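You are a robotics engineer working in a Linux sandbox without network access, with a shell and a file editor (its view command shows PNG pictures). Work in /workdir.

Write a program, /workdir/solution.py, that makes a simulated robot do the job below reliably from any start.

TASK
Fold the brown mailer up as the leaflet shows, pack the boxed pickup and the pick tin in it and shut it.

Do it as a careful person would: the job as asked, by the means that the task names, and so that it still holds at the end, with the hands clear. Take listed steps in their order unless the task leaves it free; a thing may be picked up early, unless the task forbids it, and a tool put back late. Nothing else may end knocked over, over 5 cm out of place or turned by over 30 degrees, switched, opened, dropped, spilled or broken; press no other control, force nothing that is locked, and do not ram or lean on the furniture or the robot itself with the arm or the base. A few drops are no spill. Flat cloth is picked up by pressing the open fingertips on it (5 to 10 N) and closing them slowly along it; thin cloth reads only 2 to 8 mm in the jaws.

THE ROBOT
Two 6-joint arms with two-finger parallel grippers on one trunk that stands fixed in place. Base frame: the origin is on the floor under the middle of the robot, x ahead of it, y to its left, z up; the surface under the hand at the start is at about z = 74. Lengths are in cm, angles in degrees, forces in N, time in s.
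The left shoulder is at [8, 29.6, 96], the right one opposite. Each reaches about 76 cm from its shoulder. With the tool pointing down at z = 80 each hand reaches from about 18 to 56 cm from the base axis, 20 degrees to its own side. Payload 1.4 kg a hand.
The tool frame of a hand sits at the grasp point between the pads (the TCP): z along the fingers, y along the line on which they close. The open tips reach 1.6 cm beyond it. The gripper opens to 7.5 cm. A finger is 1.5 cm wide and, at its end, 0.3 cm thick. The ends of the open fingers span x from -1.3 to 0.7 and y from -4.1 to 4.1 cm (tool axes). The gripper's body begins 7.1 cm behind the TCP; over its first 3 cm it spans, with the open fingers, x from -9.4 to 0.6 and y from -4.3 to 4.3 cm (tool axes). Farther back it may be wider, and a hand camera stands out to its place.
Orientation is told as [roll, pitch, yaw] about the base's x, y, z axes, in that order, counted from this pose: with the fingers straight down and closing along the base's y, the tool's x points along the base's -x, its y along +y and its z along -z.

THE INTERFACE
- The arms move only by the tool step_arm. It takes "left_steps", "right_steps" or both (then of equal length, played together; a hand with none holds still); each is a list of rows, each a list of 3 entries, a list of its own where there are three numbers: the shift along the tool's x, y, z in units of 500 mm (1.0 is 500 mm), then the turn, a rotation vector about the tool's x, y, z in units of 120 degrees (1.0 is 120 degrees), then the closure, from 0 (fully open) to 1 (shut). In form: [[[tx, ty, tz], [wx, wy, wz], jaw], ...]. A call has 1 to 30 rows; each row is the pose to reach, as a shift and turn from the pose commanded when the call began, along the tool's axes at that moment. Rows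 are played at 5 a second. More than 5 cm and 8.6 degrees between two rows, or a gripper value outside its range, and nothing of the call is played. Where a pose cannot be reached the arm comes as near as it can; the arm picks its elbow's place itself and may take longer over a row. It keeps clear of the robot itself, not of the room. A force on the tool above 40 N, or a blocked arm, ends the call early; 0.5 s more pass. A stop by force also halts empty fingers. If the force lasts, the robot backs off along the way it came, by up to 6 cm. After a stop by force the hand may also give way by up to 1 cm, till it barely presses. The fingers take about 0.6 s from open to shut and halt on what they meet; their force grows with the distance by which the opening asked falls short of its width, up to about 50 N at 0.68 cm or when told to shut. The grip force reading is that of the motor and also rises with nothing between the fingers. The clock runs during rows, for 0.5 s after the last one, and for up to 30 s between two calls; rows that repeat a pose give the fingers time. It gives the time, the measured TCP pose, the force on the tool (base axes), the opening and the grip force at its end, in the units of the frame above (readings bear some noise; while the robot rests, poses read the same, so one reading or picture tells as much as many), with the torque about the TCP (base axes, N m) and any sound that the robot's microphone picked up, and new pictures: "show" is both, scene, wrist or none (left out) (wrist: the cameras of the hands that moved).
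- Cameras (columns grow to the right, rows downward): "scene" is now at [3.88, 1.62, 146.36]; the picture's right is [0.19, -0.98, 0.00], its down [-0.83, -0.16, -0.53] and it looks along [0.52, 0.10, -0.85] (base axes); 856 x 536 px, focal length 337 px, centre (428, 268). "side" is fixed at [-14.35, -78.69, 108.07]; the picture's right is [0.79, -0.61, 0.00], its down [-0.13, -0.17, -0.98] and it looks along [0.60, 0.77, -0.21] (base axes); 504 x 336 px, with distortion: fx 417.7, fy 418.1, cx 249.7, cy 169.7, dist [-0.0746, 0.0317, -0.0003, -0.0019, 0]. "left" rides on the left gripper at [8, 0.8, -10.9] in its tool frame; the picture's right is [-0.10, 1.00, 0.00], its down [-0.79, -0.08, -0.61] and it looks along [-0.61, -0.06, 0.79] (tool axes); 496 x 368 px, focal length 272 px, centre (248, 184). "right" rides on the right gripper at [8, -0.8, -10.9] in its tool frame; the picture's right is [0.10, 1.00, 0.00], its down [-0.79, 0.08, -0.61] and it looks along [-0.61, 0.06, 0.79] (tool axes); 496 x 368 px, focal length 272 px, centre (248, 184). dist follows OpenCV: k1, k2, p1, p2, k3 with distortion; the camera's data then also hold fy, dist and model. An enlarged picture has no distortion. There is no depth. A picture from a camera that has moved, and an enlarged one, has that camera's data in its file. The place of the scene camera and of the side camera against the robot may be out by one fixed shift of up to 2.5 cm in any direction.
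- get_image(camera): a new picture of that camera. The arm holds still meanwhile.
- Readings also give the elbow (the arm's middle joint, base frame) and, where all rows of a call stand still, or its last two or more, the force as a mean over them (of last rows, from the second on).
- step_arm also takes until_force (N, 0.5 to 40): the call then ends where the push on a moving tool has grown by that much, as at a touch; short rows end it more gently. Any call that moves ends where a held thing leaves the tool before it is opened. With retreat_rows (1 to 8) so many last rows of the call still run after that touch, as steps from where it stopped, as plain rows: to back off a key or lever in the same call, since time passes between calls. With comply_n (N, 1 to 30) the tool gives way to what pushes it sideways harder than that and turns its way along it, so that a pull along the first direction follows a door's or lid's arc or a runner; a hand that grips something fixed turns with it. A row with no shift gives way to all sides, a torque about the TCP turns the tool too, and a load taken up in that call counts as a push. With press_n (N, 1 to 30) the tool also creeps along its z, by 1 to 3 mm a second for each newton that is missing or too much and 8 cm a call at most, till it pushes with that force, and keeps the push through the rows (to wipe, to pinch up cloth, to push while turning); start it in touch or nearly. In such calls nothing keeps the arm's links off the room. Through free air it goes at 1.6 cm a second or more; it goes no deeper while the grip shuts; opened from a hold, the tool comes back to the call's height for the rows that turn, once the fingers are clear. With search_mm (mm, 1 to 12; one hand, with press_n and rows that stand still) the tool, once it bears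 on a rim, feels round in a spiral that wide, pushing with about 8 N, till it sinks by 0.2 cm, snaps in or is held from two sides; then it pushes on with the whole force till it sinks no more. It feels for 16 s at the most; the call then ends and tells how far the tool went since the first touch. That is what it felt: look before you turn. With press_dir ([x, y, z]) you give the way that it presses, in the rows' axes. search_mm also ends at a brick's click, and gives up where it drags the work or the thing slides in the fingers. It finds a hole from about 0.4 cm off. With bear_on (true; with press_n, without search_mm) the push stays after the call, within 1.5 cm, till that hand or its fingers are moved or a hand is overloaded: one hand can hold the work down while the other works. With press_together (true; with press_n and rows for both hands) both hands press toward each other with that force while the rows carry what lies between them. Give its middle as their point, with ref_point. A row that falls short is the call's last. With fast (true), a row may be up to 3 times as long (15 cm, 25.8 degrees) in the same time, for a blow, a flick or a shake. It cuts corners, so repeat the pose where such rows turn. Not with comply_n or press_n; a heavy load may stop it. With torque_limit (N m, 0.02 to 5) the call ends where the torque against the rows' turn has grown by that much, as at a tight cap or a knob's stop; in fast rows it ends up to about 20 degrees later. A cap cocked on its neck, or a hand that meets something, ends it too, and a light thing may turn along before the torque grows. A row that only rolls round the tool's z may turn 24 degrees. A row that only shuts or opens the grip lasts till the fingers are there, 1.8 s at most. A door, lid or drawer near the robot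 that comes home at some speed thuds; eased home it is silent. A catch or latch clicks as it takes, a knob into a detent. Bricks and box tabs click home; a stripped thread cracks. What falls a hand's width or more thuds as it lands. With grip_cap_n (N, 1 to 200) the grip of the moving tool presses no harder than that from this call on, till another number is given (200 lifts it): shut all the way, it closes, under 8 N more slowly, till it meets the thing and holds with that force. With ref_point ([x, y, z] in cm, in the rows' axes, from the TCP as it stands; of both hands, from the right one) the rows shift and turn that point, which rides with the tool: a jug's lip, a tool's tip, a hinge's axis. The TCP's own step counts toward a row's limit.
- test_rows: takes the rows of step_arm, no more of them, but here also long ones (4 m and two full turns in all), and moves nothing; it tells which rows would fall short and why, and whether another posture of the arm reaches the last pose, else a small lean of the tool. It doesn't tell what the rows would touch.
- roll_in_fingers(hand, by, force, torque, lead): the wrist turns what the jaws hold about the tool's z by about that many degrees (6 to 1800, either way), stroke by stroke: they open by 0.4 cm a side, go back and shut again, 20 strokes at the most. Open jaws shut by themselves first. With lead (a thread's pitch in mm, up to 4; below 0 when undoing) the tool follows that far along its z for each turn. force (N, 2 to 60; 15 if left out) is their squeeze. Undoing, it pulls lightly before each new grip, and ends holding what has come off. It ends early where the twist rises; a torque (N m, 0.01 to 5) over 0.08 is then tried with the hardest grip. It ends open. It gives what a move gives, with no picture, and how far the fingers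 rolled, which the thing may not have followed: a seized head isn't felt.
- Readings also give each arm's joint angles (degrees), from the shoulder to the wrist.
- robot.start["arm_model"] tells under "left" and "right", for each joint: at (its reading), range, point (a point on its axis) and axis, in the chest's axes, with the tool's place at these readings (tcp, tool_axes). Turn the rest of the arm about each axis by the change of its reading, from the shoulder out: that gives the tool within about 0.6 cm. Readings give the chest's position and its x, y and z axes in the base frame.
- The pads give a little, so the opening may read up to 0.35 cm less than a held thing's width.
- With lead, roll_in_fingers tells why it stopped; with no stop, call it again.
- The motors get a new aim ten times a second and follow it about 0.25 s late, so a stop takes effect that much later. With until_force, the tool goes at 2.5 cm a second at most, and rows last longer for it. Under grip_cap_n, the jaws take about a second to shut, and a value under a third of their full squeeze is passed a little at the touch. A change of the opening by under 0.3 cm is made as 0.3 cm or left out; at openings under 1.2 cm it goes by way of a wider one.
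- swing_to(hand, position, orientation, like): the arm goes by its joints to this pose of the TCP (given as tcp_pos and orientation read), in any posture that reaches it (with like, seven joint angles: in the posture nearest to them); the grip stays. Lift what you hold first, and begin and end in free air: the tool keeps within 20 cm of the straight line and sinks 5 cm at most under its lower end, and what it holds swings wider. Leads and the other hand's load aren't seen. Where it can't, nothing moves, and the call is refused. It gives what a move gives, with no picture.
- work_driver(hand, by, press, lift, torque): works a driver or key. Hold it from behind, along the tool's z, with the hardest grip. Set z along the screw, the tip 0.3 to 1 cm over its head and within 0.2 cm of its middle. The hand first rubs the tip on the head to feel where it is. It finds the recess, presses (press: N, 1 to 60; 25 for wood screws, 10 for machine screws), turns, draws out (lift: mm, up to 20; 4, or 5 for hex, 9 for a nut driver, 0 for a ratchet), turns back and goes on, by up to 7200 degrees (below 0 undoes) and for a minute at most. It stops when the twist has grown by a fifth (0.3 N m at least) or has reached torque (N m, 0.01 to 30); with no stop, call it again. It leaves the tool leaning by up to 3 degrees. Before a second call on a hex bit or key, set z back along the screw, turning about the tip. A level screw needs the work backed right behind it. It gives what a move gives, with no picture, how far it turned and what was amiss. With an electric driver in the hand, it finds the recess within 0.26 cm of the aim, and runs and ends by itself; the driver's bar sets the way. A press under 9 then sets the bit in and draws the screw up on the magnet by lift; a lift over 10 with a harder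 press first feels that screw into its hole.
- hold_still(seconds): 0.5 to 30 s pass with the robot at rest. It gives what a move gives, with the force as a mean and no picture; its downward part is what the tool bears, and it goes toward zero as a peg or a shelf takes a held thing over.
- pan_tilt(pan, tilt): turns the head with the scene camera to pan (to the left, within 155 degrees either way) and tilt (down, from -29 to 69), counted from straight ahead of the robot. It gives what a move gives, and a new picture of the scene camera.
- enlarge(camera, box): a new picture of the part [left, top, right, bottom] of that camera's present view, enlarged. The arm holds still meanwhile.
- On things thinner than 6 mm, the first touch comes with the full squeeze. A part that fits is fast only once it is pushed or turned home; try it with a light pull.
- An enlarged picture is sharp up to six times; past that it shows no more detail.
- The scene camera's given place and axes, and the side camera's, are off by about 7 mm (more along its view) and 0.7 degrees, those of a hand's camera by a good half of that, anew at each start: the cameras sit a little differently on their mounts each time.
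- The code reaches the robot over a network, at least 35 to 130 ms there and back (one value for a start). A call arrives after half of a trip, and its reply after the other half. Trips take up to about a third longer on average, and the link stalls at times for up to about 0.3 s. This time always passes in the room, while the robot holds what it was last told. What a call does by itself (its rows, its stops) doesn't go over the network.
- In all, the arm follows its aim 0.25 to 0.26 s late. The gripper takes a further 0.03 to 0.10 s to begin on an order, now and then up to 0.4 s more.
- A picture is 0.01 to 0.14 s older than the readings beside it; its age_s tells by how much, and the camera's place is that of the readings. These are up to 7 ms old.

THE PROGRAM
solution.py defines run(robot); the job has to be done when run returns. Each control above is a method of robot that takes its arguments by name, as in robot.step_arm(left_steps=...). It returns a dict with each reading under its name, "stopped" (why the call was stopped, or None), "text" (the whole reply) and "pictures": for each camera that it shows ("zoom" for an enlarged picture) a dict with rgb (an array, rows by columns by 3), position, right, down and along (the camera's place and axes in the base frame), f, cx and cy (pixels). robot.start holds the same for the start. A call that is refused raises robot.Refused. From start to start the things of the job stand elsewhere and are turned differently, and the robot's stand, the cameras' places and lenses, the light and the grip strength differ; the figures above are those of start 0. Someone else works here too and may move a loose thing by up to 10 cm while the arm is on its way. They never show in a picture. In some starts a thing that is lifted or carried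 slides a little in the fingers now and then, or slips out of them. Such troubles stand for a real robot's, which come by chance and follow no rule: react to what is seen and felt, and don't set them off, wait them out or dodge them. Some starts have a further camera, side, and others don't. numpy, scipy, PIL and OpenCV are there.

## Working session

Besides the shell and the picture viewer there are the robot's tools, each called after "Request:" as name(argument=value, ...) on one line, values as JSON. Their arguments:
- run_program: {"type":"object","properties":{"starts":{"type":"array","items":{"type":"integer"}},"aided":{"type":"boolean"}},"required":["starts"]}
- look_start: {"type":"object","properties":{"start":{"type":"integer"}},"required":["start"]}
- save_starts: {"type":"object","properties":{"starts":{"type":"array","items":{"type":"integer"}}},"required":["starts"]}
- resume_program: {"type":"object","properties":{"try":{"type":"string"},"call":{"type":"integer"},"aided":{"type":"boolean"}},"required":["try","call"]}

Start 0 reads:
clock: 0.0
left_tcp_pos: [32.0, 23.27, 95.19]
left_orientation: [-0.1, -0.3, -0.3]
left_wrist_force: [0.2, 0.5, 0.5]
left_ft_torque: [0.03, 0.0, -0.03]
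left_width: 7.49
left_gripper_force: 0.1
left_joint angles: [12.5, 8.6, 0.0, 101.7, 69.4, 90.0, 12.2]
left_elbow: [11.79, 28.69, 122.11]
right_tcp_pos: [37.04, -45.94, 94.99]
right_orientation: [-0.6, -0.2, -0.2]
right_wrist_force: [-0.4, 1.3, 0.2]
right_ft_torque: [-0.02, -0.01, -0.02]
right_width: 7.49
right_gripper_force: 0.1
right_joint angles: [-24.0, 25.8, 0.0, 79.6, 74.1, 90.5, -23.8]
right_elbow: [18.29, -35.49, 119.79]
chest position: [-0.01, 0.02, 96.01]
chest axes: [[1.0, -0.0004, 0.0], [0.0004, 1.0, 0.0], [0.0, 0.0, 1.0]]
head pan, tilt: [10.9, 58.1]
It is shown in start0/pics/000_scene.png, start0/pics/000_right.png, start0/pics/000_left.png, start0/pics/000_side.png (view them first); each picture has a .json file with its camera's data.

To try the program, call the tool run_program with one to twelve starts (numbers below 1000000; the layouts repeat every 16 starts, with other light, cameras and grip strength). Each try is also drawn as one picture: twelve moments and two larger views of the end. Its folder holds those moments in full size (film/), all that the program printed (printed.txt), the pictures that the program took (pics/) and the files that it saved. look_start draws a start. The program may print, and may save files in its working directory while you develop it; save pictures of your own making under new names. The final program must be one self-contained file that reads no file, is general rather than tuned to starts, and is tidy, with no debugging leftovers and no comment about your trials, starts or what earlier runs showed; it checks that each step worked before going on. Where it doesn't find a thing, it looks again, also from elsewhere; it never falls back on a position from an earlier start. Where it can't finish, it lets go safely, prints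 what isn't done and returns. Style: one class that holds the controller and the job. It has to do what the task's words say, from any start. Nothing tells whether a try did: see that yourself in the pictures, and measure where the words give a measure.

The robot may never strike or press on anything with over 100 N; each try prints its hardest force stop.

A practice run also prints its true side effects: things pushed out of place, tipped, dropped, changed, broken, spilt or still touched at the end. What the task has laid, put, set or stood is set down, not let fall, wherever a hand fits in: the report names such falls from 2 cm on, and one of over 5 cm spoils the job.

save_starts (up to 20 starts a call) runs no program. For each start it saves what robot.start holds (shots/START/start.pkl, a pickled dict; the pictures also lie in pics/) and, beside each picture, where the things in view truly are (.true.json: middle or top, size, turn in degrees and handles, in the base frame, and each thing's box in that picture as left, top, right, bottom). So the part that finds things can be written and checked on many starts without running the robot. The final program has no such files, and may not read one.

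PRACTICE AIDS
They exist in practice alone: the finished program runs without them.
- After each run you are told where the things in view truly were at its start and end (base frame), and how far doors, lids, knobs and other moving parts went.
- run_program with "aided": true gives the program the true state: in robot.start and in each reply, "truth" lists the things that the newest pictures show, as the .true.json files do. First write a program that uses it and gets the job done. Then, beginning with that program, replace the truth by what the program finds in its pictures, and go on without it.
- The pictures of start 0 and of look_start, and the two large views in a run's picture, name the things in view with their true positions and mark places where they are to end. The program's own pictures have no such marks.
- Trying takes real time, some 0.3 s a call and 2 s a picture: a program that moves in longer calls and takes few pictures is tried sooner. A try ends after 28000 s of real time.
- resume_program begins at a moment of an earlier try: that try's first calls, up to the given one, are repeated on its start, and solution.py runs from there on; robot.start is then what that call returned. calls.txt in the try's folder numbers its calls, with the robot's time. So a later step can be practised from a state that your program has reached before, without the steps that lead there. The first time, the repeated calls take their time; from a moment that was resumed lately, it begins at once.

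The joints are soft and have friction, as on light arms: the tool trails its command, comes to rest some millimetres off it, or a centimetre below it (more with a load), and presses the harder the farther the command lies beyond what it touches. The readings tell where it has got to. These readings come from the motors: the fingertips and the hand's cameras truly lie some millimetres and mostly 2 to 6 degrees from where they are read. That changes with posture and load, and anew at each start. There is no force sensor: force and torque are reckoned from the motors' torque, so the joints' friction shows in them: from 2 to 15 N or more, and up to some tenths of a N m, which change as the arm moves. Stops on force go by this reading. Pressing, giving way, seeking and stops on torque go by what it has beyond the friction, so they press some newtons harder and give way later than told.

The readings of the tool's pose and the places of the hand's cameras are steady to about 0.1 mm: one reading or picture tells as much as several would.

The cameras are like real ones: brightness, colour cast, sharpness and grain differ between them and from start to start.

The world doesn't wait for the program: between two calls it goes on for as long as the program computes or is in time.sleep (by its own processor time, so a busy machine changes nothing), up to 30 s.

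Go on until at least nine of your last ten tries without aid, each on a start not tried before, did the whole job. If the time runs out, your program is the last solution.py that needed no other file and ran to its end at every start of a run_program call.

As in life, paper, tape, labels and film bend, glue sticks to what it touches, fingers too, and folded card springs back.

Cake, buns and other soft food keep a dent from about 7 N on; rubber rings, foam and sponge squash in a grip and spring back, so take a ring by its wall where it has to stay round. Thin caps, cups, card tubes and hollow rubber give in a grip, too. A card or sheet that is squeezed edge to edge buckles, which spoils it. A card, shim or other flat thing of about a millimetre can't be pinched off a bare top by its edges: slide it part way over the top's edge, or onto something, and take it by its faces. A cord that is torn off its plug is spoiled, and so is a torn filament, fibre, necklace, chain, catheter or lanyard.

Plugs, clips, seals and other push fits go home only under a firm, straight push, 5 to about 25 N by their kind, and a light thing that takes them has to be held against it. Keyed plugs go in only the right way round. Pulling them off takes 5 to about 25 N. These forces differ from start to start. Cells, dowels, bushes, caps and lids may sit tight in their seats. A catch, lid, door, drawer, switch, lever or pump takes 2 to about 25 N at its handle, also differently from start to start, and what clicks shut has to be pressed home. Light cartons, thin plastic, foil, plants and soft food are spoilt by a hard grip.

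```bash
cd /workdir; ls -laR . | head -100; nproc; free -g; python3 -c "import cv2, numpy, scipy, PIL; print(cv2.__version__, numpy.__version__, scipy.__version__, PIL.__version__)"; python3 --version; pip list 2>/dev/null
```

```text
.:
total 16
drwxr-xr-x  4 agent agent 4096 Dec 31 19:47 .
drwxr-xr-x 22 root  root  4096 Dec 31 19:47 ..
drwxr-xr-x  2 agent agent 4096 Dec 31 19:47 pics
drwxr-xr-x  3 agent agent 4096 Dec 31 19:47 start0

./pics:
total 8
drwxr-xr-x 2 agent agent 4096 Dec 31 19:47 .
drwxr-xr-x 4 agent agent 4096 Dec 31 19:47 ..

./start0:
total 12
drwxr-xr-x 3 agent agent 4096 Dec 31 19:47 .
drwxr-xr-x 4 agent agent 4096 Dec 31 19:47 ..
drwxr-xr-x 2 agent agent 4096 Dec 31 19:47 pics

./start0/pics:
total 1356
drwxr-xr-x 2 agent agent   4096 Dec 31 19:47 .
drwxr-xr-x 3 agent agent   4096 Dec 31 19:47 ..
-rw-r--r-- 1 agent agent    197 Jan  1  1970 000_left.json
-rw-r--r-- 1 agent agent 286397 Jan  1  1970 000_left.png
-rw-r--r-- 1 agent agent    196 Jan  1  1970 000_right.json
-rw-r--r-- 1 agent agent 220306 Jan  1  1970 000_right.png
-rw-r--r-- 1 agent agent    194 Jan  1  1970 000_scene.json
-rw-r--r-- 1 agent agent 622195 Jan  1  1970 000_scene.png
-rw-r--r-- 1 agent agent    277 Jan  1  1970 000_side.json
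-rw-r--r-- 1 agent agent 229692 Jan  1  1970 000_side.png
2
               total        used        free      shared  buff/cache   available
Mem:               3           0           3           0           0           3
Swap:              0           0           0
4.12.0 2.3.5 1.16.1 12.3.0
Python 3.13.15
```

View /workdir/start0/pics/000_scene.png

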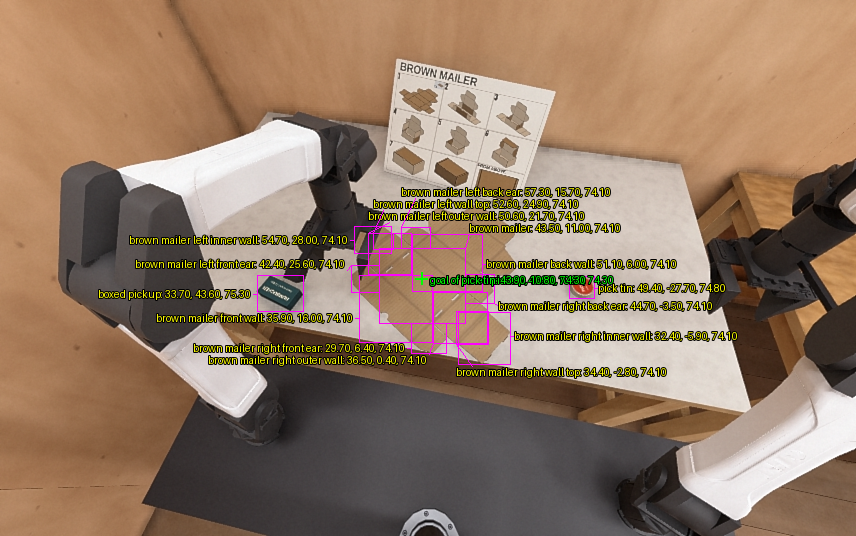

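View /workdir/start0/pics/000_right.png

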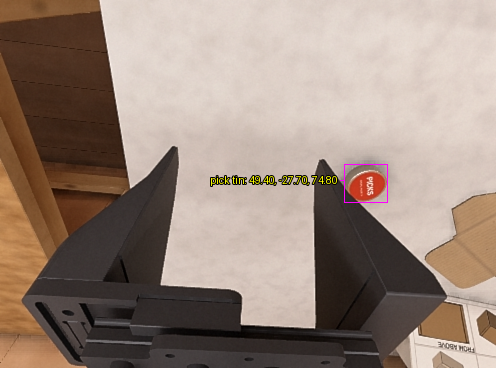

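View /workdir/start0/pics/000_left.png

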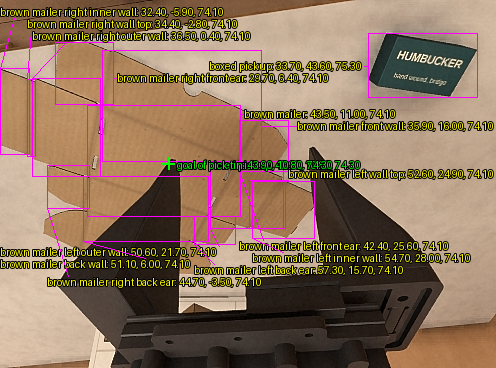

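View /workdir/start0/pics/000_side.png

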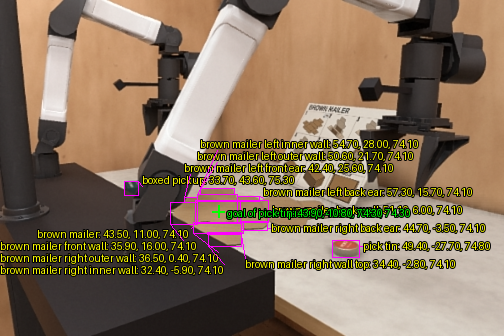

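Request:
save_starts(starts=[0,1,2,3,4,5,6,7,8,9,10,11,12,13,14,15])

```text
shots/0: start.pkl, pics/000_scene.true.json, pics/000_right.true.json, pics/000_left.true.json, pics/000_side.true.json
shots/1: start.pkl, pics/000_scene.true.json, pics/000_right.true.json, pics/000_left.true.json, pics/000_side.true.json
shots/2: start.pkl, pics/000_scene.true.json, pics/000_right.true.json, pics/000_left.true.json, pics/000_side.true.json
shots/3: start.pkl, pics/000_scene.true.json, pics/000_right.true.json, pics/000_left.true.json, pics/000_side.true.json
shots/4: start.pkl, pics/000_scene.true.json, pics/000_right.true.json, pics/000_left.true.json, pics/000_side.true.json
shots/5: start.pkl, pics/000_scene.true.json, pics/000_right.true.json, pics/000_left.true.json, pics/000_side.true.json
shots/6: start.pkl, pics/000_scene.true.json, pics/000_right.true.json, pics/000_left.true.json, pics/000_side.true.json
shots/7: start.pkl, pics/000_scene.true.json, pics/000_right.true.json, pics/000_left.true.json, pics/000_side.true.json
shots/8: start.pkl, pics/000_scene.true.json, pics/000_right.true.json, pics/000_left.true.json, pics/000_side.true.json
shots/9: start.pkl, pics/000_scene.true.json, pics/000_right.true.json, pics/000_left.true.json, pics/000_side.true.json
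shots/10: start.pkl, pics/000_scene.true.json, pics/000_right.true.json, pics/000_left.true.json, pics/000_side.true.json
shots/11: start.pkl, pics/000_scene.true.json, pics/000_right.true.json, pics/000_left.true.json, pics/000_side.true.json
shots/12: start.pkl, pics/000_scene.true.json, pics/000_right.true.json, pics/000_left.true.json, pics/000_side.true.json
shots/13: start.pkl, pics/000_scene.true.json, pics/000_right.true.json, pics/000_left.true.json, pics/000_side.true.json
shots/14: start.pkl, pics/000_scene.true.json, pics/000_right.true.json, pics/000_left.true.json, pics/000_side.true.json
shots/15: start.pkl, pics/000_scene.true.json, pics/000_right.true.json, pics/000_left.true.json, pics/000_side.true.json
```

```bash
cd /workdir; cat start0/pics/*.json; ls -R shots | head -40
```

```text
{"position": [23.98, 24.09, 106.11], "right": [0.1051, 0.9945, -0.0007], "down": [0.7833, -0.0824, 0.6162], "along": [0.6127, -0.0652, -0.7877], "f": 271.6, "cx": 248.0, "cy": 184.0, "age_s": 0.05}{"position": [29.03, -46.5, 105.86], "right": [-0.0915, 0.9958, -0.0112], "down": [0.7848, 0.0791, 0.6147], "along": [0.613, 0.0475, -0.7887], "f": 271.6, "cx": 248.0, "cy": 184.0, "age_s": 0.023}{"position": [3.88, 1.62, 146.36], "right": [0.1881, -0.9821, 0.0], "down": [-0.8339, -0.1597, -0.5283], "along": [0.5188, 0.0994, -0.8491], "f": 337.4, "cx": 428.0, "cy": 268.0, "age_s": 0.044}{"position": [-14.35, -78.69, 108.07], "right": [0.7898, -0.6134, 0.0], "down": [-0.1283, -0.1652, -0.9779], "along": [0.5998, 0.7723, -0.2091], "f": 417.7, "cx": 249.7, "cy": 169.7, "fy": 418.1, "dist": [-0.0746, 0.0317, -0.0003, -0.0019, 0], "model": "radial", "age_s": 0.03}shots:
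0
1
10
11
12
13
14
15
2
3
4
5
6
7
8
9

shots/0:
pics
start.pkl

shots/0/pics:
000_left.json
000_left.png
000_left.true.json
000_right.json
000_right.png
000_right.true.json
000_scene.json
000_scene.png
000_scene.true.json
000_side.json
000_side.png
000_side.true.json

shots/1:
pics
start.pkl
```

```bash
cd /workdir; cat shots/0/pics/000_scene.true.json; echo; python3 -c "
import pickle
d=pickle.load(open('shots/0/start.pkl','rb'))
for k,v in d.items():
    if k=='pictures':
        for c,p in v.items(): print(c,{a:(b if a!='rgb' else b.shape) for a,b in p.items()})
    else: print(k,':',v)
"
python3 -c "
from PIL import Image
W=Image.new('RGB',(856*2,536*4))
for g in range(2):
  for i in range(8):
    W.paste(Image.open(f'/workdir/shots/{g*8+i}/pics/000_scene.png'),((i%2)*856,(i//2)*536))
  W.save(f'/tmp/m{g}.png')
"
```

```text
{"time_s": 0.0, "things": [{"name": "brown mailer", "centre": [43.5, 11.0, 74.1], "size": [18.6, 11.3, 0.3], "yaw": -123.0, "tilt": 0, "foot_top_z": [74.0, 74.3], "box": [379, 248, 465, 323]}, {"name": "boxed pickup", "centre": [33.7, 43.6, 75.3], "size": [9.0, 5.0, 2.7], "yaw": 75.0, "tilt": 0, "foot_top_z": [74.0, 76.7], "box": [257, 275, 303, 311]}, {"name": "brown mailer inside", "top": [43.9, 10.8, 74.3], "size": [14.2, 8.6], "yaw": -123.0}, {"name": "pick tin", "centre": [49.4, -27.7, 74.8], "size": [5.4, 5.4, 1.7], "yaw": 23.0, "tilt": 0, "foot_top_z": [74.0, 75.7], "box": [569, 276, 594, 298]}, {"name": "brown mailer front wall", "centre": [35.9, 16.0, 74.1], "moves": "turns", "axis": [0.55, 0.84, 0.0], "pivot": [38.8, 14.2, 74.1], "now": 0.0, "shut_open": [90.0, 0.0], "box": [359, 275, 432, 342]}, {"name": "brown mailer left front ear", "centre": [42.4, 25.6, 74.1], "handles": [[43.7, 27.0, 74.1]], "moves": "turns", "axis": [0.84, -0.55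, 0.0], "pivot": [40.8, 23.6, 74.1], "now": -0.0, "shut_open": [90.0, 0.0], "box": [351, 265, 379, 292]}, {"name": "brown mailer right front ear", "centre": [29.7, 6.4, 74.1], "handles": [[29.0, 4.5, 74.1]], "moves": "turns", "axis": [-0.84, 0.55, 0.0], "pivot": [30.9, 8.6, 74.1], "now": -0.0, "shut_open": [90.0, 0.0], "box": [411, 323, 446, 353]}, {"name": "brown mailer left outer wall", "centre": [50.6, 21.7, 74.1], "moves": "turns", "axis": [0.84, -0.55, 0.0], "pivot": [48.7, 18.8, 74.1], "now": -0.0, "shut_open": [90.0, 0.0], "box": [368, 233, 411, 274]}, {"name": "brown mailer left wall top", "centre": [52.6, 24.9, 74.1], "moves": "turns", "axis": [0.84, -0.55, 0.0], "pivot": [52.4, 24.6, 74.1], "now": 0.0, "shut_open": [90.0, 0.0], "box": [373, 233, 393, 249]}, {"name": "brown mailer left inner wall", "centre": [54.7, 28.0, 74.1], "handles": [[56.1, 30.2, 74.1]], "moves": "turns", "axis": [0.84, -0.55, 0.0], "pivot": [52.8, 25.2, 74.1], "now": 0.0, "shut_open": [90.0, 0.0], "box": [354, 226, 391, 253]}, {"name": "brown mailer right outer wall", "centre": [36.5, 0.4, 74.1], "moves": "turns", "axis": [-0.84, 0.55, 0.0], "pivot": [38.4, 3.3, 74.1], "now": -0.0, "shut_open": [90.0, 0.0], "box": [433, 292, 487, 343]}, {"name": "brown mailer back wall", "centre": [51.1, 6.0, 74.1], "moves": "turns", "axis": [-0.55, -0.84, 0.0], "pivot": [48.2, 7.9, 74.1], "now": -0.0, "shut_open": [90.0, 0.0], "box": [412, 234, 482, 291]}, {"name": "brown mailer left back ear", "centre": [57.3, 15.7, 74.1], "handles": [[58.1, 17.6, 74.1]], "moves": "turns", "axis": [0.84, -0.55, 0.0], "pivot": [56.1, 13.5, 74.1], "now": 0.0, "shut_open": [90.0, 0.0], "box": [401, 227, 430, 248]}, {"name": "brown mailer right wall top", "centre": [34.4, -2.8, 74.1], "moves": "turns", "axis": [-0.84, 0.55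, 0.0], "pivot": [34.6, -2.5, 74.1], "now": 0.0, "shut_open": [90.0, 0.0], "box": [456, 311, 488, 344]}, {"name": "brown mailer right inner wall", "centre": [32.4, -5.9, 74.1], "handles": [[30.9, -8.1, 74.1]], "moves": "turns", "axis": [-0.84, 0.55, 0.0], "pivot": [34.2, -3.1, 74.1], "now": 0.0, "shut_open": [90.0, 0.0], "box": [458, 312, 510, 364]}, {"name": "brown mailer right back ear", "centre": [44.7, -3.5, 74.1], "handles": [[43.3, -4.9, 74.1]], "moves": "turns", "axis": [-0.84, 0.55, 0.0], "pivot": [46.2, -1.5, 74.1], "now": 0.0, "shut_open": [90.0, 0.0], "box": [465, 274, 494, 303]}]}
stopped : None
text : clock: 0.0
left_tcp_pos: [32.0, 23.27, 95.19]
left_orientation: [-0.1, -0.3, -0.3]
left_wrist_force: [0.2, 0.5, 0.5]
left_ft_torque: [0.03, 0.0, -0.03]
left_width: 7.49
left_gripper_force: 0.1
left_joint angles: [12.5, 8.6, 0.0, 101.7, 69.4, 90.0, 12.2]
left_elbow: [11.79, 28.69, 122.11]
right_tcp_pos: [37.04, -45.94, 94.99]
right_orientation: [-0.6, -0.2, -0.2]
right_wrist_force: [-0.4, 1.3, 0.2]
right_ft_torque: [-0.02, -0.01, -0.02]
right_width: 7.49
right_gripper_force: 0.1
right_joint angles: [-24.0, 25.8, 0.0, 79.6, 74.1, 90.5, -23.8]
right_elbow: [18.29, -35.49, 119.79]
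chest position: [-0.01, 0.02, 96.01]
chest axes: [[1.0, -0.0004, 0.0], [0.0004, 1.0, 0.0], [0.0, 0.0, 1.0]]
head pan, tilt: [10.9, 58.1]
clock : 0.0
left_tcp_pos : [32.0, 23.27, 95.19]
left_orientation : [-0.1, -0.3, -0.3]
left_wrist_force : [0.2, 0.5, 0.5]
left_ft_torque : [0.03, 0.0, -0.03]
left_width : 7.49
left_gripper_force : 0.1
left_joint angles : [12.5, 8.6, 0.0, 101.7, 69.4, 90.0, 12.2]
left_elbow : [11.79, 28.69, 122.11]
right_tcp_pos : [37.04, -45.94, 94.99]
right_orientation : [-0.6, -0.2, -0.2]
right_wrist_force : [-0.4, 1.3, 0.2]
right_ft_torque : [-0.02, -0.01, -0.02]
right_width : 7.49
right_gripper_force : 0.1
right_joint angles : [-24.0, 25.8, 0.0, 79.6, 74.1, 90.5, -23.8]
right_elbow : [18.29, -35.49, 119.79]
chest position : [-0.01, 0.02, 96.01]
chest axes : [[1.0, -0.0004, 0.0], [0.0004, 1.0, 0.0], [0.0, 0.0, 1.0]]
head pan, tilt : [10.9, 58.1]
scene {'position': array([  3.88,   1.62, 146.36]), 'right': array([ 0.1881, -0.9821,  0.    ]), 'down': array([-0.8339, -0.1597, -0.5283]), 'along': array([ 0.5188,  0.0994, -0.8491]), 'f': 337.4, 'cx': 428.0, 'cy': 268.0, 'age_s': 0.044, 'rgb': (536, 856, 3)}
right {'position': array([ 29.03, -46.5 , 105.86]), 'right': array([-0.0915,  0.9958, -0.0112]), 'down': array([0.7848, 0.0791, 0.6147]), 'along': array([ 0.613 ,  0.0475, -0.7887]), 'f': 271.6, 'cx': 248.0, 'cy': 184.0, 'age_s': 0.023, 'rgb': (368, 496, 3)}
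left {'position': array([ 23.98,  24.09, 106.11]), 'right': array([ 1.051e-01,  9.945e-01, -7.000e-04]), 'down': array([ 0.7833, -0.0824,  0.6162]), 'along': array([ 0.6127, -0.0652, -0.7877]), 'f': 271.6, 'cx': 248.0, 'cy': 184.0, 'age_s': 0.05, 'rgb': (368, 496, 3)}
side {'position': array([-14.35, -78.69, 108.07]), 'right': array([ 0.7898, -0.6134,  0.    ]), 'down': array([-0.1283, -0.1652, -0.9779]), 'along': array([ 0.5998,  0.7723, -0.2091]), 'f': 417.7, 'cx': 249.7, 'cy': 169.7, 'fy': 418.1, 'dist': array([-0.0746,  0.0317, -0.0003, -0.0019,  0.    ]), 'model': 'radial', 'age_s': 0.03, 'rgb': (336, 504, 3)}
arm_model : {'left': {'at': [12.54, 8.62, 0.0, 101.71, 69.39, 89.99, 12.24], 'range': [[-148.0, 173.0], [-88.0, 118.0], [0.0, 0.0], [2.0, 175.0], [-88.0, 88.0], [2.0, 178.0], [-118.0, 118.0]], 'point': [[6.0, 30.0, -4.09], [7.95, 29.56, 0.0], [7.95, 29.56, 0.0], [11.81, 28.7, 26.1], [36.27, 23.26, 23.22], [40.16, 22.4, 15.84], [36.33, 23.25, 12.29]], 'axis': [[0.0, 0.0, -1.0], [0.2172, 0.9761, 0.0], [0.0, 0.0, 0.0], [0.2172, 0.9761, 0.0], [0.2172, 0.9761, 0.0], [0.9761, -0.2172, 0.005], [-0.0048, 0.0013, 1.0]], 'slides': [False, False, False, False, False, False, False], 'tcp': [31.99, 23.26, -0.83], 'tool_axes': [[-1.0, 0.0053, -0.0048], [0.0053, 1.0, -0.0012], [0.0048, -0.0013, -1.0]]}, 'right': {'at': [-23.98, 25.79, 0.0, 79.63, 74.11, 90.48, -23.78], 'range': [[-148.0, 173.0], [-88.0, 118.0], [0.0, 0.0], [2.0, 175.0], [-88.0, 88.0], [2.0, 178.0], [-118.0, 118.0]], 'point': [[6.0, -30.0, -4.09], [7.83, -30.81, 0.0], [7.83, -30.81, 0.0], [18.32, -35.48, 23.77], [41.36, -45.73, 23.04], [45.02, -47.36, 15.67], [41.43, -45.79, 12.11]], 'axis': [[0.0, 0.0, 1.0], [0.4065, 0.9137, 0.0], [0.0, 0.0, 0.0], [0.4065, 0.9137, 0.0], [0.4065, 0.9137, 0.0], [-0.9136, 0.4065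, -0.0081], [0.004, -0.0109, -0.9999]], 'slides': [False, False, False, False, False, False, False], 'tcp': [37.08, -45.92, -1.01], 'tool_axes': [[-1.0, 0.0035, -0.0041], [0.0035, 0.9999, -0.0109], [0.004, -0.0109, -0.9999]]}}
```

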